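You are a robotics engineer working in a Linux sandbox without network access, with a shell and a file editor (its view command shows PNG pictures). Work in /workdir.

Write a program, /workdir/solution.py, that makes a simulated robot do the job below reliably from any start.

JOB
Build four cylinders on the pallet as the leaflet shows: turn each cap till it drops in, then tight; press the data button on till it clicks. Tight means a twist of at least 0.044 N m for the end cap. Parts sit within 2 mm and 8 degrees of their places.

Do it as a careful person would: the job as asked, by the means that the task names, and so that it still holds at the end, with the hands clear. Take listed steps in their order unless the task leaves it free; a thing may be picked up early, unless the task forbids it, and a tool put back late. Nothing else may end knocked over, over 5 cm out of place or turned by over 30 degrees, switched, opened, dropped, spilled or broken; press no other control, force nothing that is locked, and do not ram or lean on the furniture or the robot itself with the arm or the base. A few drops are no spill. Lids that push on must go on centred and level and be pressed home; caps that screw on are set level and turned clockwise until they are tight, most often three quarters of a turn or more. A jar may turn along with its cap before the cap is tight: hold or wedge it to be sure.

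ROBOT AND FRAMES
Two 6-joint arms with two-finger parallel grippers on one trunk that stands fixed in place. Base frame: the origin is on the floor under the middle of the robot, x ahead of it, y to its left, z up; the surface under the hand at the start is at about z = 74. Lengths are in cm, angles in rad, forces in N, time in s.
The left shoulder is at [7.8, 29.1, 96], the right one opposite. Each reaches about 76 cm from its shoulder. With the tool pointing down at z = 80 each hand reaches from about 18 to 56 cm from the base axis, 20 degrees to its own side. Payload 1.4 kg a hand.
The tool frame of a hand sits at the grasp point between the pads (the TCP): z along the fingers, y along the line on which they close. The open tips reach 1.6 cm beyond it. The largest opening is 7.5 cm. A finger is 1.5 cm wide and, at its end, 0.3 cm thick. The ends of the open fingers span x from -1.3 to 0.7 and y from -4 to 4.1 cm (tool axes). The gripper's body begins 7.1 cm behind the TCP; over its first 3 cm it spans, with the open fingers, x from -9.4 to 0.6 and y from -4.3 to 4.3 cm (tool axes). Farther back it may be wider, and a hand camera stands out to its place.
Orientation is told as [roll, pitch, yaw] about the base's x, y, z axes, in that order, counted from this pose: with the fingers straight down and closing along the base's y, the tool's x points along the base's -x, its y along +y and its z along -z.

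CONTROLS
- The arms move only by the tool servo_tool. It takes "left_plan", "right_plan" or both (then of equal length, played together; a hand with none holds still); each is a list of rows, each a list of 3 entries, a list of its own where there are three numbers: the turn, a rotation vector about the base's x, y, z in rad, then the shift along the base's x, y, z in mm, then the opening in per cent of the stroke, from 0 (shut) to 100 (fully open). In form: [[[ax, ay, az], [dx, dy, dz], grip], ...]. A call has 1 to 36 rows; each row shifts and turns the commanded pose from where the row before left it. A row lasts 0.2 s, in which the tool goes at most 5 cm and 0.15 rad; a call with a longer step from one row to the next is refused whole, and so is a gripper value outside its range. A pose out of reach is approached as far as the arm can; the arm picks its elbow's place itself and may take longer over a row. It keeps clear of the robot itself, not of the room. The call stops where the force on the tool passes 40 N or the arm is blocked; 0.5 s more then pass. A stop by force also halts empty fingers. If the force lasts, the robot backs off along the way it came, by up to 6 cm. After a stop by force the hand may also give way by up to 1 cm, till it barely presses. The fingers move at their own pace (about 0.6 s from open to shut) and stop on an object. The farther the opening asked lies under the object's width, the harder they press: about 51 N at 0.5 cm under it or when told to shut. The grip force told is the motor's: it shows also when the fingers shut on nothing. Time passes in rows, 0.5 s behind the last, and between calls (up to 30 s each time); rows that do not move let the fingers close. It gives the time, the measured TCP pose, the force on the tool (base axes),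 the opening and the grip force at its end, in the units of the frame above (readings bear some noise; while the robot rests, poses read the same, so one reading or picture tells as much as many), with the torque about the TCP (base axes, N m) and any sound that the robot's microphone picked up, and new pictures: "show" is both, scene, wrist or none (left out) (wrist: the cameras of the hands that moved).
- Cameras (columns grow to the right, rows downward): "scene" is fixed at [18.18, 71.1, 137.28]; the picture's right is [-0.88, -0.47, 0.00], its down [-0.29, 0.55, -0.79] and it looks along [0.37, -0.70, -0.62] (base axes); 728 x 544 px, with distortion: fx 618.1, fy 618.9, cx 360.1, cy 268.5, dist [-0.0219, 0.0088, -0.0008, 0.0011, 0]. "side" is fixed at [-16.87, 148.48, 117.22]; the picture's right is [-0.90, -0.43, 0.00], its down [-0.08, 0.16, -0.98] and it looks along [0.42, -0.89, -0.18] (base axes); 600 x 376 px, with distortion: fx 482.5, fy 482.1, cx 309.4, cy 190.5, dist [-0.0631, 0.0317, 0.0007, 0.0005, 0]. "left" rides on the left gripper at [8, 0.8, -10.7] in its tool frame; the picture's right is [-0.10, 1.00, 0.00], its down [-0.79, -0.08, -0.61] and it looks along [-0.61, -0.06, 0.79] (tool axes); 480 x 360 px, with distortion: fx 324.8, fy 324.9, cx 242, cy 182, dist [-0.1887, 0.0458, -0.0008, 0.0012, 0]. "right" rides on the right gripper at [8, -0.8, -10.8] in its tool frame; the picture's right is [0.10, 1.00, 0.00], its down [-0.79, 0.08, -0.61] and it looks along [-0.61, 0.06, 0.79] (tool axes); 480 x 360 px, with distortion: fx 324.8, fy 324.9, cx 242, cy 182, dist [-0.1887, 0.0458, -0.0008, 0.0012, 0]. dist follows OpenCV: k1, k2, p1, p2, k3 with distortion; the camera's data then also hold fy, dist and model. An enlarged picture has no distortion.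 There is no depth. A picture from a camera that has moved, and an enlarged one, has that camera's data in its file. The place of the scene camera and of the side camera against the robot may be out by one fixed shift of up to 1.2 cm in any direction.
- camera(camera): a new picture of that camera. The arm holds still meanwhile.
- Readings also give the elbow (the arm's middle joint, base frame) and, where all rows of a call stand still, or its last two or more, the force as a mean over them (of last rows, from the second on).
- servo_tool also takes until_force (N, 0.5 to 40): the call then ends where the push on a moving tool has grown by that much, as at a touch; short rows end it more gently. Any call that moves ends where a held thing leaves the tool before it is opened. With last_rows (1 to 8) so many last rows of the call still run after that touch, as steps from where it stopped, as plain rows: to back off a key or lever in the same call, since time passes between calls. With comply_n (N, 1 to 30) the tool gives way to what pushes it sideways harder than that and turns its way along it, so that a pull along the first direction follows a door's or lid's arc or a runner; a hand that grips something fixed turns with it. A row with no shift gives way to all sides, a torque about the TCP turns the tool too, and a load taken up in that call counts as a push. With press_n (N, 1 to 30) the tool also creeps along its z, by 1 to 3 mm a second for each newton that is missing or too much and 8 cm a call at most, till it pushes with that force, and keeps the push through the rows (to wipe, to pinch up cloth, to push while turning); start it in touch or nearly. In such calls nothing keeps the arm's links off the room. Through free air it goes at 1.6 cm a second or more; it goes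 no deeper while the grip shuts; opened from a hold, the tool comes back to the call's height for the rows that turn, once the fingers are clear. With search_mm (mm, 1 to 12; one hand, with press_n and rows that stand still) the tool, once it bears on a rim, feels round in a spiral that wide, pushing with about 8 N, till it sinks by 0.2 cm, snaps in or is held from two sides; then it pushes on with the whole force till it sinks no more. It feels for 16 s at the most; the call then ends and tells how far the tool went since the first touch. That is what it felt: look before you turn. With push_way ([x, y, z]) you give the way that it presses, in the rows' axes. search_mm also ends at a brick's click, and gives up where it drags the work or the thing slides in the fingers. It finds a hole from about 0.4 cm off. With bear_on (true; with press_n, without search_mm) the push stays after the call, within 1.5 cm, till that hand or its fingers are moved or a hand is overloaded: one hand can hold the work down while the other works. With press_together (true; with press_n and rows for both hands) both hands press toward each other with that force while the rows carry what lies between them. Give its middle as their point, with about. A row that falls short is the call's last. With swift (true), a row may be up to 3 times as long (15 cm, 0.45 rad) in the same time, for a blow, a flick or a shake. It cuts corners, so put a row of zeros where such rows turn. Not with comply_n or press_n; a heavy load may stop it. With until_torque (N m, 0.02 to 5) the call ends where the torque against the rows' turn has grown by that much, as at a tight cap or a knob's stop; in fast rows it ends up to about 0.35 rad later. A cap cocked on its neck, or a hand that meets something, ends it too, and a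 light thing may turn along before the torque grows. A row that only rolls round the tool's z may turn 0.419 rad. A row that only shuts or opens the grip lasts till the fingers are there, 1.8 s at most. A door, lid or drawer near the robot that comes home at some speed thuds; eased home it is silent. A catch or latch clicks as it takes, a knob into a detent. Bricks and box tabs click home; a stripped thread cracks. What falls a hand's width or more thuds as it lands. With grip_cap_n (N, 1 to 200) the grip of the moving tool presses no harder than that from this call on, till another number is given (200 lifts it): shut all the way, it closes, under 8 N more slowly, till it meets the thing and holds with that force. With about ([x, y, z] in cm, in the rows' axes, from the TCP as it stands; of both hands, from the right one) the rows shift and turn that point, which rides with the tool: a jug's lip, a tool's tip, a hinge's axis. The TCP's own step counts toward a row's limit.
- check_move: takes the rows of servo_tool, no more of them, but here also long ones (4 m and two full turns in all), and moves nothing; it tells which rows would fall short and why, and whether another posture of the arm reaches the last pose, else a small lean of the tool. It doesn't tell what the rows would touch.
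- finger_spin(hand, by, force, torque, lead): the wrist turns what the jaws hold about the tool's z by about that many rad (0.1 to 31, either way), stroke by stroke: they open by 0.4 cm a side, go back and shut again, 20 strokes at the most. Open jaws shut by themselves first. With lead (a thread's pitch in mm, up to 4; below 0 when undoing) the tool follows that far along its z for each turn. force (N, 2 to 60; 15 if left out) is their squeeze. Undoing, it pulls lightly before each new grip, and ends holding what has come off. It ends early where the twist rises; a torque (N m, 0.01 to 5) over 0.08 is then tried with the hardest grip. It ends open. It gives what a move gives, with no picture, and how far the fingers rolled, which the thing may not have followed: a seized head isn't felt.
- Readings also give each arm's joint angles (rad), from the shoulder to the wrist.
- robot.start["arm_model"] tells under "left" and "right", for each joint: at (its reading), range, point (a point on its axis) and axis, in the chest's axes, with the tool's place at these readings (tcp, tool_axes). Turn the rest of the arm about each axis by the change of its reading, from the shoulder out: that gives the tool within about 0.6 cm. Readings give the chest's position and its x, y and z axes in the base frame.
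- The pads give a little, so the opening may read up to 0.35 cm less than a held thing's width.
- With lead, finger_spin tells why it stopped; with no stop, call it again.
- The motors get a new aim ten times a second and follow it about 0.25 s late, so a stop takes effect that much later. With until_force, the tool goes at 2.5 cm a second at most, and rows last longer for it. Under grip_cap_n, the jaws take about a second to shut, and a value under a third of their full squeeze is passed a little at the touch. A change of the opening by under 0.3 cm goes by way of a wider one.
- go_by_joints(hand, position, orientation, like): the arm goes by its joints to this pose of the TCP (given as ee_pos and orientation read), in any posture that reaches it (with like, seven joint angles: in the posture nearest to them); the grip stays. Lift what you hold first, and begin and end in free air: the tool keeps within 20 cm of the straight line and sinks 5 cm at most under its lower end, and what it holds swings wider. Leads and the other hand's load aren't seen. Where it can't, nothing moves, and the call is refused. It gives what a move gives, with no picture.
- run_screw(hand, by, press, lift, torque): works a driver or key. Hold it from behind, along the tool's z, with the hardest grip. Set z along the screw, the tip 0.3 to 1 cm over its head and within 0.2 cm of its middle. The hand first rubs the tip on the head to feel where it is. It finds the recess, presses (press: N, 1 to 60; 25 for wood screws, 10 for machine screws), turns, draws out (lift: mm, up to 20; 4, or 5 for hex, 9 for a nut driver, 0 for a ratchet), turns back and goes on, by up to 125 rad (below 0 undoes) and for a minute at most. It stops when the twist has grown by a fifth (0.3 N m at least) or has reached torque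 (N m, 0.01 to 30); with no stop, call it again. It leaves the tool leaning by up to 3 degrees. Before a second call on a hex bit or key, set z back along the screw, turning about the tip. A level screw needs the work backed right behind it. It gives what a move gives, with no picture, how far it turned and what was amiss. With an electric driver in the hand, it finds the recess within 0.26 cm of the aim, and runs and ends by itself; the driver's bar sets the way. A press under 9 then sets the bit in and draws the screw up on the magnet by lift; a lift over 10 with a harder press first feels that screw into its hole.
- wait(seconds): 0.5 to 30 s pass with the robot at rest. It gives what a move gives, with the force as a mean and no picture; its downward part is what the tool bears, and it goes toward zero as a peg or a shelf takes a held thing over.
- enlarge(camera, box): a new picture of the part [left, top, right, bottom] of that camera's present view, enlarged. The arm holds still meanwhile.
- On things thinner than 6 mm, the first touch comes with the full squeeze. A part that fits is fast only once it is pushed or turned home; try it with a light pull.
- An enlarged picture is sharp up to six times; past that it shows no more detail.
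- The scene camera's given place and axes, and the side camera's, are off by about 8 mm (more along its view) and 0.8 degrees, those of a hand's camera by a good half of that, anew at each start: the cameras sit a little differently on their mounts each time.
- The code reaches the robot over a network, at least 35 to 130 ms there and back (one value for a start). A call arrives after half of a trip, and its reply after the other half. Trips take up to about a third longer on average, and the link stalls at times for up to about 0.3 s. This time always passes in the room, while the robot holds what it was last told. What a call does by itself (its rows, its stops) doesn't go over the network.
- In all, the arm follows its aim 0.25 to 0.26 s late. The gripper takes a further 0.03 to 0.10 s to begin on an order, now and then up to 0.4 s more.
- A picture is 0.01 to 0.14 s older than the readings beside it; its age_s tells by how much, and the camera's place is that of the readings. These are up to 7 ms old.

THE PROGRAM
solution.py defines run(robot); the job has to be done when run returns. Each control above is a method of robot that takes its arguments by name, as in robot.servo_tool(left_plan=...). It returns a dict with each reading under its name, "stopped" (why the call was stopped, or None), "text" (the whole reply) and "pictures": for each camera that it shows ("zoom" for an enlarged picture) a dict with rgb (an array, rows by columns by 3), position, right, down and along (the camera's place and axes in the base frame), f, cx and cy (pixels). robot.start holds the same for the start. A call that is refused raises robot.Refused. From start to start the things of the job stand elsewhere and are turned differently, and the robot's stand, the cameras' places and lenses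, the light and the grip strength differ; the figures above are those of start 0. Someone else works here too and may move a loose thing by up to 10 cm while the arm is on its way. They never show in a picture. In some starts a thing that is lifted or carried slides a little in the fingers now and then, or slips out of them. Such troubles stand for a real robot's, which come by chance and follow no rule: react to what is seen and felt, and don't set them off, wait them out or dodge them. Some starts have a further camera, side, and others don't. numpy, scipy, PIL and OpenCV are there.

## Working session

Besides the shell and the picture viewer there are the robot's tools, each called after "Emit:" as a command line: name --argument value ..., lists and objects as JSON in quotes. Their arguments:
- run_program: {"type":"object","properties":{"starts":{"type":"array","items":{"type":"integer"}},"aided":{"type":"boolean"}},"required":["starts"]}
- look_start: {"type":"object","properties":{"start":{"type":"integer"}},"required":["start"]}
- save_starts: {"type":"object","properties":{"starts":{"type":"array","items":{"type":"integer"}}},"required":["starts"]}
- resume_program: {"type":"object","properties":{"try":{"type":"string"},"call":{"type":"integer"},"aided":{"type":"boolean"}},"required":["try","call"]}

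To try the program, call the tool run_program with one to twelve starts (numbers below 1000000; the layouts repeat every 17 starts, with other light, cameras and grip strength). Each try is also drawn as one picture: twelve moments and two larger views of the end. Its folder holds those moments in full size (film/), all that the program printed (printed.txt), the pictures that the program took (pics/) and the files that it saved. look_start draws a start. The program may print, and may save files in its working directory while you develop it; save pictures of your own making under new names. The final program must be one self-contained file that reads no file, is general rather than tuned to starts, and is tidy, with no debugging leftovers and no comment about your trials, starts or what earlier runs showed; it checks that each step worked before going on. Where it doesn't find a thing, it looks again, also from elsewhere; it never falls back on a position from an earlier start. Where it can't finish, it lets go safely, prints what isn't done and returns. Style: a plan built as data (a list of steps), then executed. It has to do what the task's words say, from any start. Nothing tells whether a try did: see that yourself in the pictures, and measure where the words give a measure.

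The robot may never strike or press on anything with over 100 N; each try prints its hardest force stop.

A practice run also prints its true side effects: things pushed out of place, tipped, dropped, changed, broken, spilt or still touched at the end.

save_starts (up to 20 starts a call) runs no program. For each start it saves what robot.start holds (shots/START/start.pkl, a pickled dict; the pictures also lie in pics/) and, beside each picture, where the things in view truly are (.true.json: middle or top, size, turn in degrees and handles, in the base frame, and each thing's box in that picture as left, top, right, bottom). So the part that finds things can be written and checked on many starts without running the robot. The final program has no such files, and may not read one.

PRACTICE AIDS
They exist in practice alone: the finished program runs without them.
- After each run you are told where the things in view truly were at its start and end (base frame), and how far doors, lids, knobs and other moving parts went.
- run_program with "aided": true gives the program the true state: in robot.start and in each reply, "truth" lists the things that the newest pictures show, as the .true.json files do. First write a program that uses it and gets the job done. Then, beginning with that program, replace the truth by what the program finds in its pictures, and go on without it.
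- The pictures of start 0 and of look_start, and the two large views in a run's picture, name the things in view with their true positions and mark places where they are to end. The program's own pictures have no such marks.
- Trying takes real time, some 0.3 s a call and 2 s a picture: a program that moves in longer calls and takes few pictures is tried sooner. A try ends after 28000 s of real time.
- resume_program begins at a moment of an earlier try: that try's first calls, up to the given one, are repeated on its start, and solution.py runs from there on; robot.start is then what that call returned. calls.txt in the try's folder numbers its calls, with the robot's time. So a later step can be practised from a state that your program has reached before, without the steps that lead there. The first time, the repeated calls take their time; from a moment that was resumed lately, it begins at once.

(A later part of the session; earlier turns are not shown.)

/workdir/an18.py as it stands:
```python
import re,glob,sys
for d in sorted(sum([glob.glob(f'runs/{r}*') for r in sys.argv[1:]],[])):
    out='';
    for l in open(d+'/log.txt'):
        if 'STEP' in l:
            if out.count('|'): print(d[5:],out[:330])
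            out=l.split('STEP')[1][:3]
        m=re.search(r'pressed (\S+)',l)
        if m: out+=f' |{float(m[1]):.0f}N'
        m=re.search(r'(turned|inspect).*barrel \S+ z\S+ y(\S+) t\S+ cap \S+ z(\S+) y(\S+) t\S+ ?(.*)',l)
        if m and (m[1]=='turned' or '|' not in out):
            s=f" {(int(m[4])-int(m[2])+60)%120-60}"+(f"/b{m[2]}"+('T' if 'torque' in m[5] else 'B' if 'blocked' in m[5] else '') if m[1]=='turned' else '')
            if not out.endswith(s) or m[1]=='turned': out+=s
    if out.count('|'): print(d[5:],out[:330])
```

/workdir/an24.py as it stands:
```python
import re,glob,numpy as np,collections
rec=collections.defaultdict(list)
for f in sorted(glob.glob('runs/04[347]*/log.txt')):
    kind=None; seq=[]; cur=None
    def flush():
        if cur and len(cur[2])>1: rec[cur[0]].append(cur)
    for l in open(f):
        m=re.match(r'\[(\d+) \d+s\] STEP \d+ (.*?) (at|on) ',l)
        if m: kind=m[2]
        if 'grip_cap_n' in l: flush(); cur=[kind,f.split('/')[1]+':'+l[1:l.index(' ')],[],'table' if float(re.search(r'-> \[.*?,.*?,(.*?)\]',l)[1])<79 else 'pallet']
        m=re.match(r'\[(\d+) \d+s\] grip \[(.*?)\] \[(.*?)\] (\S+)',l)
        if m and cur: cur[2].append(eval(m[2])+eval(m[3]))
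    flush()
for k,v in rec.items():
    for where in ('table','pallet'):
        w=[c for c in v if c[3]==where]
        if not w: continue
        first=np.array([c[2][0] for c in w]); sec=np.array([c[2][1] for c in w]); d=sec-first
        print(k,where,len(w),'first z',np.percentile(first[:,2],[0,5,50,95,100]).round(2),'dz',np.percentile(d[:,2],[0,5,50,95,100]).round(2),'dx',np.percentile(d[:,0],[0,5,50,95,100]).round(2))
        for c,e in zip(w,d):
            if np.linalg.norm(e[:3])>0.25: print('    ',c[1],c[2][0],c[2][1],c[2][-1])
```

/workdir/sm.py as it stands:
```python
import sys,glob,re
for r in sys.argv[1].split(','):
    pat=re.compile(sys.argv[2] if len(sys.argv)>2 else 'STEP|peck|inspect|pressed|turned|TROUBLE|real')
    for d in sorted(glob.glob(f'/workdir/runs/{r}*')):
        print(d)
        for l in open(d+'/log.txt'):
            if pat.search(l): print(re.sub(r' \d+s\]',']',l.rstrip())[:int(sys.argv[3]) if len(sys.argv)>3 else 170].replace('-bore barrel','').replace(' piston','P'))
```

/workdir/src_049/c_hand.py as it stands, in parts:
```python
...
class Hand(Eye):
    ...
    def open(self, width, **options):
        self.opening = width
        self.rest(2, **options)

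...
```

```bash
cd /workdir && sed -i 's/runs\/04\[347\]\*/runs\/049*/' an24.py && python3 an24.py && for r in 047 049; do echo $r laid $(cat runs/${r}*/log.txt | grep -c "\] laid") pinched $(cat runs/${r}*/log.txt | grep -c "\] pinched") regrip $(cat runs/${r}*/log.txt | grep -c "\] regrip"); done; python3 sm.py 049 'TROUBLE' 220; python3 an18.py 049 | cut -c1-220 | head -70
```

```text
data button table 14 first z [1.35 1.4  1.52 1.61 1.66] dz [-0.01  0.01  0.04  0.07  0.07] dx [-0.04 -0.04 -0.02  0.    0.01]
wide-bore barrel table 28 first z [1.28 1.31 1.53 1.77 1.81] dz [-0.01 -0.01  0.02  0.25  0.34] dx [-0.05 -0.03  0.    0.15  0.25]
     049_start104:174 (0.22, 0.0, 1.34, -0.67, -0.0, -0.74) (0.45, -0.01, 1.68, -0.71, -0.0, -0.71) (0.4, 0.0, 1.72, -0.7, -0.0, -0.71)
     049_start118:163 (0.27, -0.02, 1.28, -0.48, 0.01, -0.88) (0.52, -0.01, 1.62, -0.47, -0.0, -0.88) (0.52, -0.01, 1.62, -0.47, -0.0, -0.88)
narrow-bore barrel table 26 first z [1.27 1.3  1.46 1.58 1.62] dz [-0.08 -0.04  0.01  0.03  0.27] dx [-0.02 -0.02  0.    0.06  0.09]
     049_start116:189 (0.02, -0.01, 1.45, -0.2, 0.0, -0.98) (0.09, -0.01, 1.72, -0.17, -0.0, -0.99) (0.15, 0.0, 1.62, -0.18, -0.0, -0.98)
large piston table 24 first z [1.3  1.32 1.48 1.63 1.65] dz [-0.05 -0.02  0.04  0.08  0.13] dx [-0.07 -0.04 -0.01  0.02  0.03]
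small piston table 26 first z [1.16 1.29 1.49 1.74 1.86] dz [-0.17  0.    0.04  0.11  0.12] dx [-0.07 -0.06 -0.01  0.01  0.15]
spring table 54 first z [1.28 1.36 1.53 1.65 1.68] dz [-0.03 -0.01  0.02  0.07  0.1 ] dx [-0.07 -0.03 -0.01  0.01  0.03]
end cap table 65 first z [1.36 1.4  1.54 1.63 1.68] dz [-0.14 -0.05  0.01  0.06  0.15] dx [-0.1  -0.03  0.    0.04  0.08]
end cap pallet 67 first z [1.53 1.58 1.75 1.93 2.1 ] dz [-0.09 -0.05  0.    0.03  0.08] dx [-0.04 -0.02  0.    0.03  0.05]
047 laid 105 pinched 78 regrip 65
049 laid 115 pinched 96 regrip 69
/workdir/runs/049_start100
[367] TROUBLE the smallP is not in the fingers
[530] TROUBLE the fingers did not get round the smallP
/workdir/runs/049_start101
/workdir/runs/049_start102
/workdir/runs/049_start103
/workdir/runs/049_start104
/workdir/runs/049_start106
/workdir/runs/049_start107
/workdir/runs/049_start108
[149] TROUBLE the fingers did not get round the data button
[850] TROUBLE the end cap is not seen on its place
/workdir/runs/049_start111
/workdir/runs/049_start115
/workdir/runs/049_start116
/workdir/runs/049_start118
049_start100  2  |10N
049_start100  16 42 |14N 26/b65 10/b64 -3/b63 -2/b60 |14N -2/b59T |14N -2/b58T
049_start100  18 |14N |14N |14N
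049_start100  20 26 |14N 9/b-120 -7/b-121 -19/b-123 -20/b-125 |14N -20/b-126T |14N -19/b-127T
049_start100  22 -57 |14N 47/b137 30/b136 18/b134 19/b129 |14N 18/b128T |14N 19/b127T
049_start101  2  |10N
049_start101  16 47 |14N 32/b-163 14/b-163 3/b-166 2/b-173 |14N 2/b-174T |14N 3/b-175T
049_start101  18 35 |14N 18/b141 2/b140 -10/b139T |14N -11/b139T
049_start101  20 |14N |14N |14N |14N |14N
049_start101  22 48 |14N 32/b174 15/b174 4/b172T |14N 4/b171T
049_start102  2  |10N
049_start102  16 52 |14N 35/b172 17/b172B 10/b169B 6/b166B |14N 6/b165T |14N 7/b164T
049_start102  18 46 |14N 30/b-71 12/b-71 1/b-73 2/b-77 |14N 2/b-78T |14N 1/b-78T
049_start102  20 |14N |14N |14N |14N |14N
049_start102  22 44 |14N 28/b-137 12/b-138 -1/b-140 -1/b-143 |14N -1/b-143T |14N -1/b-144T
049_start103  2  |10N
049_start103  16 54 |14N 37/b-19 20/b-20 9/b-22 8/b-24 |14N 8/b-26T |14N 8/b-28T
049_start103  18 -57 |14N 46/b-116 30/b-117 17/b-119T |14N 18/b-120T
049_start103  20 -59 |14N 44/b-7 28/b-8 15/b-9T |14N 15/b-17T
049_start103  22 |14N |14N
049_start104  2  |10N
049_start104  16 55 |14N 44/b104B 31/b104B 30/b103B 18/b101 |14N 18/b101B |14N 11/b99B 10/b93B 9/b86T |14N 10/b86B 9/b84B 10/b79T
049_start104  18 52 |14N 36/b55B 14/b53B 8/b49B 7/b43T |14N 7/b43T
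049_start104  20 39 |14N 24/b60 7/b59 -6/b58 -5/b54 |14N -6/b53 -6/b50 -6/b51B |14N -5/b49T |14N -5/b48T
049_start104  22 |14N |14N |14N |14N |14N
049_start106  2  |10N
049_start106  16 -60 |14N 46/b-106B |14N 39/b-105B 38/b-107B 30/b-107B 22/b-112 |14N 22/b-114B 22/b-114B |14N 17/b-116B 14/b-119B 15/b-121B 15/b-128B |14N 15/b-129B |14N 15/b-129B 15/b-132B 14/b-134B 14/b-143B
049_start106  18 |14N |14N |14N
049_start106  20 -56 |14N 47/b170 31/b169 19/b167 19/b163 |14N 18/b163T |14N 19/b159T
049_start106  22 46 |14N 30/b-19 13/b-19 1/b-21 1/b-25 |14N 1/b-26T |14N 1/b-26T
049_start107  2  |10N
049_start107  16 -56 |14N 47/b-170 31/b-171 20/b-173T |14N 20/b-174T
049_start107  18 48 |14N 32/b-177 15/b-178 3/b180 4/b176 |14N 3/b176T |14N 3/b175T
049_start107  20 51 |14N 34/b168 18/b167 6/b166 6/b164 |14N 6/b163T |14N 6/b163T
049_start107  22 |14N |14N |14N
049_start108  2  |10N
049_start108  16 43 |14N 26/b-72 10/b-73 -2/b-75 -3/b-77 |14N -2/b-81 -3/b-83 |14N -3/b-87T |14N -2/b-88T
049_start108  18 58 |14N 41/b10 25/b9 13/b8 13/b5 |14N 13/b5T |14N 13/b4T
049_start108  20 39 |14N 23/b-179 7/b-180 -6/b179 -6/b177 |14N -6/b176T |14N -6/b175T
049_start108  22 |14N |14N |14N
049_start111  2  |10N
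049_start111  16 38 |14N 21/b36 5/b35 -7/b33 -7/b28 |14N -7/b25 -7/b21 -8/b17 -7/b12 |14N -7/b11T |14N -8/b11T
049_start111  18 28 |14N 12/b77 -4/b76 -17/b74 -16/b71 |14N -17/b70T |14N -17/b70T
049_start111  20 |14N |14N |14N |14N |14N
049_start111  22 -57 |14N 47/b51 30/b51 18/b49 18/b45 |14N 18/b44T |14N 18/b44T
049_start115  2  |10N
049_start115  16 55 |14N 38/b-116 22/b-117 10/b-119 11/b-122 |14N 11/b-123T |14N 10/b-123T
049_start115  18 |14N |14N |14N
049_start115  20 50 |14N 33/b-31 17/b-32 5/b-34 6/b-37 |14N 6/b-37T |14N 5/b-37T
049_start115  22 49 |14N 32/b13B 18/b11B 10/b9B 4/b6B |14N 4/b-2T |14N 5/b-3T
049_start116  2  |10N
049_start116  16 40 |14N 23/b42 7/b41 -5/b40T |14N -5/b36T
049_start116  18 |14N |14N |14N
049_start116  20 57 |14N 40/b-19 23/b-19 11/b-21 12/b-26 |14N 12/b-29T |14N 11/b-32T
049_start116  22 49 |14N 33/b-68 16/b-69 4/b-71 4/b-75 |14N 4/b-76T |14N 4/b-78T
049_start118  2  |10N
049_start118  16 48 |14N 32/b-164 15/b-165 4/b-170 3/b177 |14N 4/b173T |14N 4/b170T
049_start118  18 52 |14N 35/b143 19/b142 7/b137 7/b121 |14N 7/b116T |14N 7/b114T
049_start118  20 |14N |14N
049_start118  22 47 |14N 31/b175 15/b174 3/b171T |14N 3/b168T
```

```bash
cd /workdir && python3 - <<'EOF'
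import re
def show(run,a,b,skip=('  fit',)):
    for l in open(f'runs/{run}/log.txt'):
        m=re.match(r'\[(\d+) ',l)
        if m and a<=int(m[1])<=b and not any(s in l for s in skip): print(l.rstrip()[:260])
show('049_start100',340,372,skip=('zzz',))
print('....')
show('049_start100',505,532)
print('....')
show('049_start108',130,150)
EOF
```

```text
[341 313s]   fit 340 pallet [41.77,3.87,78.18] moved [0.03,0.04,0.03] yaw -87.41 tilt [-0.0,0.1] q 0.92 341
[341 313s]   fit 340 pallet [41.78,3.87,78.16] moved [0.01,0.0,-0.02] yaw -87.43 tilt [0.0,0.0] q 0.86 415
[341 313s]   level l q [0.78,0.733,0.0,1.421,0.897,1.555,-0.063] offs [0.0,0.7,-2.1,-0.3,1.4,3.6] skew [0.27,-0.74,-0.04] sag 0.01 P
[341 313s]   fit 341 small piston [36.29,0.21,80.28] moved [-0.0,-0.0,-0.0] tilt [0.1,0.1] q 0.98 46
[341 313s] grip [0.15,-0.01,1.37] [-0.13,0.0,-0.99] 0.67
[341 313s]   fit 341 narrow-bore barrel [36.28,0.35,77.64] moved [-0.04,0.08,0.19] tilt [0.0,0.2] q 0.93 107
[341 313s] hover small piston [0.01,-0.15,0.32] [0.05,0.11] [0.0,0.0,0.0]
[342 316s]     l 6 d [-0.01,0.1,0.06] w [0.0,-0.0,-0.0] -> [35.28,1.14,82.94] F [-0.5,0.5,0.5] T [-0.01,0.04,-0.02] g 0.67 24.8
[344 316s]   fit 343 pallet [41.8,3.93,78.19] moved [0.02,0.06,0.04] yaw -87.36 tilt [-0.1,0.0] q 0.93 345
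[344 316s]   fit 343 pallet [41.81,3.94,78.17] moved [0.01,0.01,-0.02] yaw -87.38 tilt [-0.1,-0.1] q 0.87 420
[344 316s]   level l q [0.778,0.726,0.0,1.428,0.897,1.555,-0.065] offs [0.0,0.7,-2.1,-0.3,1.4,3.6] skew [0.35,-0.73,-0.05] sag 0.01 P
[344 316s]   fit 344 small piston [36.25,0.33,80.43] moved [-0.01,0.01,0.02] tilt [-0.2,0.2] q 0.93 46
[344 316s] grip [0.16,-0.01,1.34] [-0.13,0.0,-0.99] 0.67
[344 316s]   fit 344 narrow-bore barrel [36.31,0.41,77.63] moved [-0.03,0.09,0.18] tilt [0.1,0.1] q 0.89 106
[344 316s] hover small piston [-0.05,-0.08,0.49] [-0.18,0.19] [0.0,0.0,0.0]
[345 317s]     l 3 d [-0.01,0.01,-1.19] w [-0.0,0.0,0.0] -> [35.29,1.12,82.42] F [2.1,-0.5,5.3] T [-0.04,0.09,-0.02] g 0.67 25.1
[347 317s]   fit 346 pallet [41.78,3.9,78.15] moved [-0.02,-0.03,-0.0] yaw -87.34 tilt [0.0,0.1] q 0.9 339
[347 317s]   fit 346 pallet [41.8,3.91,78.12] moved [0.01,0.01,-0.03] yaw -87.39 tilt [-0.0,0.0] q 0.85 413
[347 317s]   level l q [0.778,0.737,0.0,1.433,0.883,1.555,-0.065] offs [0.0,0.7,-2.1,-0.3,1.4,3.6] skew [0.35,-0.71,-0.05] sag 0.03 P
[347 317s]   fit 347 small piston [36.26,0.28,79.87] moved [0.02,-0.01,-0.03] tilt [0.0,0.0] q 0.96 46
[347 317s] grip [0.14,-0.01,1.38] [-0.13,0.0,-0.99] 0.67
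[347 317s]   fit 347 narrow-bore barrel [36.3,0.38,77.62] moved [-0.03,0.08,0.17] tilt [-0.1,0.1] q 0.9 101
[347 317s] peck small piston [-0.05,-0.1,-0.07] [0.04,0.04] barrel 34.9,0.7 z78.7 y25 t0
[348 320s]     l 8 d [0.06,0.03,1.13] w [0.0,-0.0,-0.0] -> [35.36,1.12,82.8] F [0.7,-0.2,0.3] T [0.01,0.0,-0.04] g 0.67 24.9
[350 320s]   fit 349 pallet [41.8,3.96,78.2] moved [0.0,0.05,0.05] yaw -87.31 tilt [0.0,0.1] q 0.93 341
[350 320s]   fit 349 pallet [41.8,3.96,78.18] moved [0.01,0.01,-0.02] yaw -87.34 tilt [0.1,0.0] q 0.87 416
[350 320s]   level l q [0.778,0.731,0.0,1.424,0.895,1.555,-0.065] offs [0.0,0.7,-2.1,-0.3,1.4,3.6] skew [0.31,-0.75,-0.04] sag 0.0 P
[350 320s]   fit 350 small piston [36.31,0.28,80.26] moved [-0.01,0.0,0.0] tilt [0.1,-0.1] q 0.96 46
[350 320s] grip [0.14,-0.01,1.37] [-0.14,0.0,-0.99] 0.67
[350 320s]   fit 350 narrow-bore barrel [36.32,0.43,77.63] moved [-0.03,0.08,0.18] tilt [0.0,0.2] q 0.91 107
[350 320s] hover small piston [-0.01,-0.14,0.31] [0.07,-0.07] [0.02,-0.02,0.0]
[351 322s]     l 6 d [0.01,0.09,0.06] w [-0.0,-0.0,0.0] -> [35.38,1.18,82.92] F [-0.4,0.7,0.8] T [0.02,0.05,-0.01] g 0.67 25.2
[353 322s]   fit 352 pallet [41.77,3.89,78.17] moved [-0.03,-0.07,0.02] yaw -87.36 tilt [-0.0,0.0] q 0.92 346
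[353 322s]   fit 352 pallet [41.78,3.9,78.15] moved [0.01,0.01,-0.02] yaw -87.39 tilt [-0.1,-0.1] q 0.86 422
[353 322s]   level l q [0.777,0.73,0.0,1.422,0.899,1.555,-0.066] offs [0.0,0.7,-2.1,-0.3,1.4,3.6] skew [0.39,-0.75,-0.05] sag 0.01 P
[353 322s]   fit 353 small piston [36.34,0.34,80.4] moved [-0.01,0.01,0.03] tilt [-0.0,0.5] q 0.98 46
[353 322s] grip [0.17,-0.0,1.34] [-0.13,0.01,-0.99] 0.67
[353 322s]   fit 353 narrow-bore barrel [36.29,0.37,77.63] moved [-0.03,0.08,0.18] tilt [0.1,0.1] q 0.92 106
[353 322s] hover small piston [0.05,-0.03,0.45] [-0.03,0.49] [0.02,-0.02,0.0]
[354 324s]     l 3 d [-0.01,0.01,-1.15] w [-0.0,0.0,0.0] -> [35.41,1.19,82.0] F [0.5,0.4,0.8] T [-0.01,0.05,-0.05] g 0.67 25.6
[356 324s]   fit 355 pallet [41.74,3.86,78.07] moved [-0.04,-0.03,-0.08] yaw -87.37 tilt [-0.1,-0.0] q 0.9 333
[356 324s]   fit 355 pallet [41.77,3.86,78.06] moved [0.03,-0.0,-0.02] yaw -87.27 tilt [0.1,0.1] q 0.79 402
[356 324s]   level l q [0.775,0.742,0.0,1.442,0.867,1.555,-0.066] offs [0.0,0.7,-2.1,-0.3,1.4,3.6] skew [0.29,-0.75,-0.04] sag 0.1 P
[356 324s]   fit 356 small piston [36.34,0.34,79.25] moved [0.03,-0.03,-0.05] tilt [-0.1,-0.5] q 1.0 32
[356 324s] grip [0.13,-0.02,1.4] [-0.14,-0.0,-0.99] 0.67
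[356 324s]   fit 356 narrow-bore barrel [36.29,0.38,77.69] moved [-0.03,0.14,0.24] tilt [-0.0,0.2] q 0.8 104
[356 324s] peck small piston [0.06,-0.05,-0.76] [-0.12,-0.48] barrel 34.9,0.7 z78.7 y25 t0
[357 326s]     l 4 d [0.0,0.0,0.0] w [0.0,0.0,0.0] -> [35.33,1.31,81.52] F [1.0,-1.2,0.3] T [0.02,0.01,0.02] g 1.66 0.2
[358 327s]     l 4 d [0.04,-0.04,2.97] w [0.0,-0.0,-0.0] -> [35.27,1.29,83.99] F [-3.6,3.8,-1.0] T [-0.06,-0.07,-0.04] g 1.66 0.1
[360 327s]   fit 359 pallet [41.78,3.92,78.25] moved [0.01,0.05,0.1] yaw -87.4 tilt [-0.0,0.1] q 0.94 357
[360 327s]   fit 359 pallet [41.8,3.92,78.25] moved [0.01,0.01,-0.0] yaw -87.46 tilt [0.0,0.3] q 0.87 432
[360 327s]   level l q [0.777,0.716,0.0,1.401,0.941,1.555,-0.066] offs [0.0,0.7,-2.1,-0.3,1.4,3.6] skew [0.07,-0.56,-0.01] sag -0.02 P
[360 327s]   fit 360 small piston [36.33,0.37,77.92] moved [0.0,0.02,0.2] tilt [-1.3,0.9] q 0.95 38
[360 327s]   fit 360 small piston [36.32,0.38,77.95] moved [-0.01,0.03,-0.47] tilt [-1.4,0.9] q 0.95 38
[360 327s]   fit 360 small piston [36.32,0.37,78.29] moved [-0.01,0.02,-0.83] tilt [-0.3,-0.1] q 0.43 44
[360 327s]   fit 360 small piston [36.28,0.46,79.74] moved [-0.05,0.11,-0.08] tilt [4.0,-4.1] q 0.53 76
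[360 327s] inspect small piston [0.0,0.02,0.2] [-1.26,0.87] 0.95 38 False barrel 34.9,0.7 z78.7 y25 t0
[360 327s] SNAP 9
[360 327s] STEP 9 small piston at pocket 4
[361 335s]     l 21 d [-15.93,28.2,-1.86] w [0.24,0.57,0.74] -> [19.53,29.4,82.63] F [0.2,0.2,1.6] T [0.0,0.11,0.05] g 2.37 0.0
[362 335s]   fit 362 small piston [19.38,29.77,73.69] moved [0.01,-0.03,-0.31] tilt [0.2,-0.1] q 0.65 88
[362 335s]   fit 362 small piston [19.38,29.77,73.67] moved [0.0,0.0,-0.02] tilt [0.2,-0.1] q 0.65 88
[362 335s]   fit 362 small piston [19.41,29.84,75.26] moved [0.06,0.04,0.37] tilt [-1.2,-0.1] q 0.66 93
[362 335s]   fit 362 small piston [19.38,29.77,73.68] moved [-0.07,-0.04,-0.38] tilt [0.2,-0.1] q 0.65 88
[362 335s]   fit 362 small piston [19.38,29.77,73.73] moved [0.38,0.19,-0.27] tilt [0.1,-0.1] q 0.63 89
[362 335s]   fit 362 small piston [19.38,29.77,73.69] moved [-0.0,-0.0,-0.04] tilt [0.2,-0.1] q 0.65 88
[362 335s]   fit 362 small piston [19.43,29.82,75.32] moved [0.08,0.02,0.43] tilt [-1.5,0.5] q 0.69 96
[362 335s]   fit 362 small piston [19.38,29.77,73.7] moved [-0.08,-0.02,-0.42] tilt [0.2,-0.1] q 0.65 88
[362 335s]   level l q [0.037,0.429,0.0,2.232,1.018,1.548,-0.058] offs [0.0,0.7,-2.1,-0.4,1.4,3.7] skew [-0.28,0.99,-0.15] sag -1.36 T
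[363 337s]     l 3 d [-0.68,0.39,-2.42] w [-0.01,-0.02,0.0] -> [18.81,29.7,80.26] F [0.7,-0.4,3.2] T [0.04,0.12,0.0] g 2.37 0.1
[364 337s]   fit 364 small piston [19.27,29.8,73.86] moved [0.01,-0.08,-0.14] tilt [-0.8,-0.0] q 0.82 84
[364 337s]   level l q [0.019,0.468,0.0,2.297,0.894,1.548,-0.077] offs [0.0,0.7,-2.2,-0.4,1.4,3.7] skew [-0.22,1.75,-0.12] sag -1.23 T
[365 338s]     l 3 d [-0.44,-0.02,-1.65] w [-0.0,-0.01,-0.0] -> [18.26,29.82,78.57] F [-3.7,-0.4,1.7] T [-0.01,-0.09,0.09] g 2.37 0.0
[365 338s] grasp err [-0.02,0.14,-0.02]
[366 341s]     l 6 d [0.0,0.0,0.0] w [0.0,0.0,0.0] -> [18.32,29.82,78.47] F [-0.2,-0.2,0.1] T [0.01,0.01,0.03] g 0.0 0.0 {'grip_cap_n': 15.0}
[366 341s] PLACE small piston [17.0,30.0,75.1] 0
[367 342s]     l 3 d [0.65,-0.02,2.35] w [-0.0,-0.0,0.0] -> [18.85,29.8,80.64] F [-0.9,-0.1,-2.3] T [0.02,-0.1,0.02] g 0.0 0.1
[367 342s] TROUBLE the small piston is not in the fingers
[368 344s]     l 3 d [0.0,0.0,0.0] w [0.0,0.0,0.0] -> [18.92,29.81,80.67] F [1.0,0.0,-0.7] T [0.04,0.02,-0.01] g 0.99 0.1
[369 346s]     l 8 d [0.07,-0.0,4.86] w [-0.0,-0.0,0.0] -> [18.97,29.81,85.44] F [-1.1,0.7,-2.3] T [0.01,-0.09,-0.03] g 0.99 0.0
[370 350s]     l 16 d [7.68,-9.91,14.97] w [-0.19,-0.77,-0.41] -> [26.51,19.91,100.51] F [-1.4,1.0,-1.1] T [0.0,0.05,-0.01] g 7.49 0.1
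[372 350s]   fit 372 pallet [40.81,5.22,76.95] moved [0.76,-0.74,-1.2] yaw -88.09 tilt [-0.2,-0.3] q 0.44 409
[372 350s]   fit 372 pallet [41.56,4.66,76.11] moved [0.75,-0.56,-0.84] yaw -87.23 tilt [-3.2,-0.7] q 0.54 408
[372 350s]   fit 372 pallet [41.66,4.6,76.0] moved [0.1,-0.06,-0.11] yaw -87.29 tilt [-3.3,-0.7] q 0.56 409
....
[505 443s]     l 6 d [-0.72,0.36,-3.06] w [-0.0,-0.0,0.0] -> [18.27,29.02,81.28] F [1.6,-0.4,-0.9] T [0.03,0.04,-0.01] g 2.37 0.0  left hand out of reach, approached as far as the arm can: row 1 (row 1: the arm would meet the robot's body; short by 0.7 cm and 
[506 444s]     l 5 d [-0.39,0.14,-2.56] w [-0.0,-0.0,0.0] -> [18.26,29.02,81.28] F [1.3,-0.3,0.1] T [0.02,0.02,0.0] g 2.37 0.0  left hand out of reach, approached as far as the arm can: row 1 (row 1: the arm would meet the robot's body; short by 0.6 cm and 0.0
[507 444s]     l 4 d [-0.06,-0.08,-2.05] w [-0.0,0.0,0.0] -> [18.26,29.02,81.28] F [0.5,0.0,-0.5] T [0.04,0.0,0.0] g 2.37 0.0  left hand out of reach, approached as far as the arm can: row 1 (row 1: the arm would meet the robot's body; short by 0.6 cm and 0.0 
[508 446s]     l 3 d [0.26,-0.31,-1.54] w [0.0,0.0,0.0] -> [18.61,28.85,79.86] F [-0.1,-0.1,1.1] T [0.04,0.07,0.0] g 2.37 0.0
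[508 446s] grasp err [1.63,-1.14,2.96]
[509 447s]     l 12 d [-1.68,1.1,-2.67] w [-0.01,-0.0,0.0] -> [18.3,28.97,81.08] F [0.6,-0.4,0.4] T [0.06,-0.01,0.01] g 2.37 0.1  left hand out of reach, approached as far as the arm can: row 5 (row 5: the arm would meet the robot's body; short by 0.6 cm and 0
[510 448s]     l 7 d [-1.05,0.63,-3.45] w [-0.0,-0.0,0.0] -> [18.3,28.96,81.08] F [0.3,0.1,0.0] T [0.03,0.03,-0.01] g 2.37 0.1  left hand out of reach, approached as far as the arm can: row 1 (row 1: the arm would meet the robot's body; short by 0.6 cm and 0.0
[511 449s]     l 6 d [-0.72,0.4,-2.97] w [-0.0,-0.0,0.0] -> [18.3,28.97,81.08] F [1.0,-0.4,0.3] T [0.04,0.04,-0.03] g 2.37 0.0  left hand out of reach, approached as far as the arm can: row 1 (row 1: the arm would meet the robot's body; short by 0.6 cm and 0.0
[512 450s]     l 5 d [-0.39,0.16,-2.5] w [-0.0,-0.0,0.0] -> [18.3,28.97,81.08] F [0.6,-0.7,-0.4] T [0.0,0.01,0.03] g 2.37 0.1  left hand out of reach, approached as far as the arm can: row 1 (row 1: the arm would meet the robot's body; short by 0.6 cm and 0.0 
[513 451s]     l 4 d [-0.07,-0.07,-2.02] w [-0.0,0.0,0.0] -> [18.3,28.97,81.08] F [0.4,0.0,-0.3] T [0.05,0.0,0.02] g 2.37 0.1  left hand out of reach, approached as far as the arm can: row 1 (row 1: the arm would meet the robot's body; short by 0.6 cm and 0.0 
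[514 452s]     l 3 d [0.26,-0.31,-1.54] w [0.0,0.0,0.0] -> [18.64,28.79,79.61] F [0.2,0.4,1.1] T [0.04,0.06,-0.02] g 2.37 0.1
[514 452s] grasp err [1.67,-1.2,2.7]
[515 454s]     l 12 d [-1.71,1.16,-2.42] w [-0.0,-0.0,-0.0] -> [18.31,28.9,80.84] F [1.1,0.4,-0.5] T [0.03,0.02,0.0] g 2.37 0.1  left hand out of reach, approached as far as the arm can: row 5 (row 5: the arm would meet the robot's body; short by 0.6 cm and 0.
[516 454s]     l 7 d [-1.07,0.67,-3.29] w [-0.0,-0.0,-0.0] -> [18.31,28.9,80.84] F [0.7,-0.3,-1.1] T [0.02,0.01,0.01] g 2.37 0.1  left hand out of reach, approached as far as the arm can: row 1 (row 1: the arm would meet the robot's body; short by 0.6 cm and 0
[517 455s]     l 6 d [-0.74,0.43,-2.85] w [-0.0,-0.0,-0.0] -> [18.31,28.9,80.84] F [0.7,-0.9,0.2] T [0.01,0.02,0.01] g 2.37 0.1  left hand out of reach, approached as far as the arm can: row 1 (row 1: the arm would meet the robot's body; short by 0.6 cm and 0.
[518 456s]     l 5 d [-0.4,0.18,-2.41] w [-0.0,-0.0,-0.0] -> [18.31,28.9,80.84] F [0.2,-0.2,-0.4] T [0.03,0.01,0.02] g 2.37 0.1  left hand out of reach, approached as far as the arm can: row 1 (row 1: the arm would meet the robot's body; short by 0.6 cm and 0.
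[519 457s]     l 4 d [-0.07,-0.06,-1.97] w [-0.0,-0.0,-0.0] -> [18.31,28.9,80.84] F [0.4,-0.9,-1.2] T [-0.01,0.01,-0.01] g 2.37 0.0  left hand out of reach, approached as far as the arm can: row 1 (row 1: the arm would meet the robot's body; short by 0.6 cm an
[520 458s]     l 3 d [0.26,-0.31,-1.54] w [0.0,0.0,0.0] -> [18.62,28.7,79.36] F [-2.8,0.5,3.0] T [0.07,0.08,-0.01] g 2.37 0.1
[520 458s] grasp err [1.65,-1.3,2.44]
[521 460s]     l 11 d [-1.69,1.25,-2.17] w [-0.0,-0.0,-0.0] -> [18.3,28.8,80.64] F [0.6,-0.8,-0.2] T [0.02,0.0,-0.02] g 2.37 0.1  left hand out of reach, approached as far as the arm can: row 5 (row 5: the arm would meet the robot's body; short by 0.7 cm and 0
[522 460s]     l 6 d [-0.92,0.63,-2.96] w [-0.0,-0.0,-0.0] -> [18.3,28.8,80.65] F [0.9,-0.5,-1.2] T [0.04,0.03,0.01] g 2.37 0.0  left hand out of reach, approached as far as the arm can: row 1 (row 1: the arm would meet the robot's body; short by 0.7 cm and 0.
[523 461s]     l 5 d [-0.53,0.32,-2.49] w [-0.0,-0.0,-0.0] -> [18.3,28.8,80.65] F [0.7,0.4,0.0] T [0.02,0.05,0.01] g 2.37 0.1  left hand out of reach, approached as far as the arm can: row 1 (row 1: the arm would meet the robot's body; short by 0.7 cm and 0.0 
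[524 462s]     l 4 d [-0.14,0.0,-2.01] w [0.0,-0.0,-0.0] -> [18.3,28.8,80.65] F [0.6,-0.6,-0.3] T [0.02,0.01,-0.03] g 2.37 0.1  left hand out of reach, approached as far as the arm can: row 1 (row 1: the arm would meet the robot's body; short by 0.7 cm and 0.0
[525 463s]     l 3 d [0.26,-0.31,-1.54] w [0.0,0.0,0.0] -> [18.64,28.56,79.24] F [-0.1,-0.3,1.0] T [0.03,0.03,-0.02] g 2.37 0.0
[525 463s] grasp err [1.67,-1.45,2.31]
[526 465s]     l 11 d [-1.71,1.39,-2.05] w [-0.0,-0.0,-0.0] -> [18.1,28.89,80.28] F [0.7,-0.6,0.3] T [0.0,0.01,0.01] g 2.37 0.1  left hand out of reach, approached as far as the arm can: row 5 (row 5: the arm would meet the robot's body; short by 0.4 cm and 0.
[527 466s]     l 6 d [-0.94,0.71,-2.89] w [-0.0,-0.0,-0.0] -> [18.09,28.88,80.28] F [-0.2,-0.8,0.3] T [0.01,0.03,0.05] g 2.37 0.1  left hand out of reach, approached as far as the arm can: row 1 (row 1: the arm would meet the robot's body; short by 0.7 cm and 
[528 467s]     l 5 d [-0.54,0.37,-2.44] w [-0.0,-0.0,-0.0] -> [18.09,28.89,80.28] F [0.6,-1.0,-0.6] T [0.0,0.01,0.0] g 2.37 0.1  left hand out of reach, approached as far as the arm can: row 1 (row 1: the arm would meet the robot's body; short by 0.7 cm and 0.
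[529 467s]     l 4 d [-0.14,0.03,-1.99] w [-0.0,-0.0,-0.0] -> [18.09,28.89,80.28] F [0.6,-0.2,-0.2] T [0.03,0.02,0.01] g 2.37 0.1  left hand out of reach, approached as far as the arm can: row 1 (row 1: the arm would meet the robot's body; short by 0.7 cm and 
[530 469s]     l 3 d [0.25,-0.31,-1.54] w [0.0,0.0,0.0] -> [18.29,28.7,78.82] F [0.7,1.5,2.5] T [0.06,0.09,-0.06] g 2.37 0.0
[530 469s] TROUBLE the fingers did not get round the small piston
[531 470s]     l 3 d [0.0,0.0,0.0] w [0.0,0.0,0.0] -> [18.29,28.69,78.83] F [-0.1,0.8,0.4] T [0.01,-0.01,-0.04] g 3.39 0.1
[532 471s]     l 8 d [0.07,-0.02,4.84] w [-0.0,-0.0,-0.0] -> [18.36,28.77,80.09] F [-1.1,-1.5,-3.7] T [-0.07,-0.1,0.05] g 3.39 0.2  left hand out of reach, approached as far as the arm can: row 4 (row 4: the arm would meet the robot's body; short by 0.5 cm and
....
[131 93s]   level r q [0.0,-0.098,0.0,1.824,1.461,1.566,-0.007] offs [0.0,-0.3,-1.2,-1.4,0.3,-0.4] skew [-0.08,-0.13,0.0] sag 0.05 P
[133 93s] pallet [43.92,0.38,78.15] -2.25 [] nar[56.0,-6.0] sma[51.0,22.0] sma[62.0,-7.0] spr[60.0,-0.0] end[66.0,-20.0] wid[41.0,22.0] lar[49.0,26.0] spr[26.0,-13.0] spr[37.0,-27.0] end[37.0,-21.0] lar[59.0,26.0] spr[51.0,-12.0] end[56.0,-22.0] dat[28.0,22.0]
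[133 93s] SNAP 1
[133 93s] STEP 1 data button on the pin
[134 97s]     r 6 d [-3.69,-9.4,-1.23] w [-0.02,-0.19,-0.32] -> [21.36,-39.49,99.74] F [1.1,-0.2,0.2] T [-0.01,0.04,-0.05] g 7.49 0.0
[135 100s]     l 12 d [4.61,-18.15,-18.73] w [-0.01,-0.02,-0.89] -> [28.29,21.37,81.15] F [-0.5,0.1,1.7] T [0.02,0.09,0.01] g 3.81 0.1
[136 100s]   level l q [0.332,0.063,0.0,2.48,0.361,1.461,-0.211] offs [0.0,-0.1,-0.6,2.9,3.1,-1.6] skew [-0.07,0.43,0.01] sag 0.02 T
[137 102s]     l 4 d [-1.56,-1.54,-3.46] w [0.0,0.0,-0.01] -> [26.53,19.8,77.7] F [0.1,1.3,1.2] T [0.03,0.06,0.0] g 3.81 0.1
[138 102s]   level l q [0.421,0.154,0.0,2.574,0.173,1.48,-0.141] offs [0.0,-0.1,-0.6,2.9,3.1,-1.6] skew [-0.11,0.38,0.02] sag -0.01 T
[139 103s]     l 2 d [0.32,-0.06,-1.54] w [0.0,0.0,0.01] -> [26.68,19.82,76.7] F [-0.3,0.8,0.4] T [-0.04,0.06,0.0] g 3.81 0.1  left hand out of reach, approached as far as the arm can: row 2 (row 2: the arm would meet the robot's body; short by 0.6 cm and 0.0 
[139 103s] grasp err [-0.2,0.07,0.54]
[140 105s]     l 7 d [0.2,-0.07,-0.33] w [-0.0,-0.0,0.01] -> [27.08,19.81,76.58] F [1.9,-1.3,-0.5] T [0.02,0.1,-0.02] g 3.81 0.1
[140 105s] grasp err [0.2,0.06,0.41]
[141 105s]     l 1 d [-0.0,0.0,-0.26] w [-0.0,0.0,-0.0] -> [27.0,19.84,76.57] F [0.2,-0.4,1.0] T [-0.04,0.01,-0.01] g 3.81 0.2
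[141 105s] grasp err [0.12,0.09,0.4]
[142 106s]     l 1 d [-0.0,0.0,-0.26] w [-0.0,0.0,-0.0] -> [27.0,19.84,76.57] F [0.1,-0.8,0.4] T [-0.03,-0.01,-0.01] g 3.81 0.2
[142 106s] grasp err [0.12,0.09,0.4]
[143 107s]     l 1 d [-0.0,0.0,-0.26] w [-0.0,0.0,-0.0] -> [27.0,19.84,76.57] F [0.8,0.2,0.5] T [-0.01,0.03,-0.03] g 3.81 0.0
[143 107s] grasp err [0.12,0.09,0.4]
[144 108s]     l 1 d [-0.0,0.0,-0.26] w [-0.0,0.0,-0.0] -> [27.0,19.84,76.57] F [-0.1,-0.1,0.6] T [-0.02,0.02,-0.04] g 3.81 0.1
[144 108s] grasp err [0.12,0.09,0.4]
[145 108s]     l 1 d [-0.0,0.0,-0.26] w [-0.0,0.0,-0.0] -> [26.99,19.84,76.57] F [0.9,0.2,0.3] T [0.01,0.0,-0.02] g 3.81 0.1
[145 108s] grasp err [0.11,0.09,0.4]
[146 109s]     l 1 d [-0.0,0.0,-0.26] w [-0.0,0.0,-0.0] -> [26.99,19.84,76.57] F [0.7,-0.2,0.5] T [0.0,0.05,-0.03] g 3.81 0.2
[146 109s] grasp err [0.11,0.09,0.4]
[147 110s]     l 1 d [-0.0,0.0,-0.26] w [-0.0,0.0,-0.0] -> [26.99,19.84,76.57] F [0.0,0.5,0.1] T [0.0,0.03,-0.02] g 3.81 0.0
[147 110s] grasp err [0.11,0.09,0.4]
[148 111s]     l 1 d [-0.0,0.0,-0.26] w [-0.0,0.0,-0.0] -> [26.99,19.84,76.57] F [1.1,0.3,1.5] T [-0.01,0.03,-0.05] g 3.81 0.0
[148 111s] grasp err [0.11,0.09,0.4]
[149 112s]     l 1 d [-0.0,0.0,-0.26] w [-0.0,0.0,-0.0] -> [26.99,19.84,76.57] F [-1.2,0.8,0.2] T [-0.03,0.0,-0.05] g 3.81 0.2
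[149 112s] TROUBLE the fingers did not get round the data button
[150 113s]     l 3 d [0.0,0.0,0.0] w [0.0,0.0,0.0] -> [26.99,19.86,76.56] F [-0.5,0.4,0.7] T [0.01,0.03,0.0] g 4.8 0.0
```

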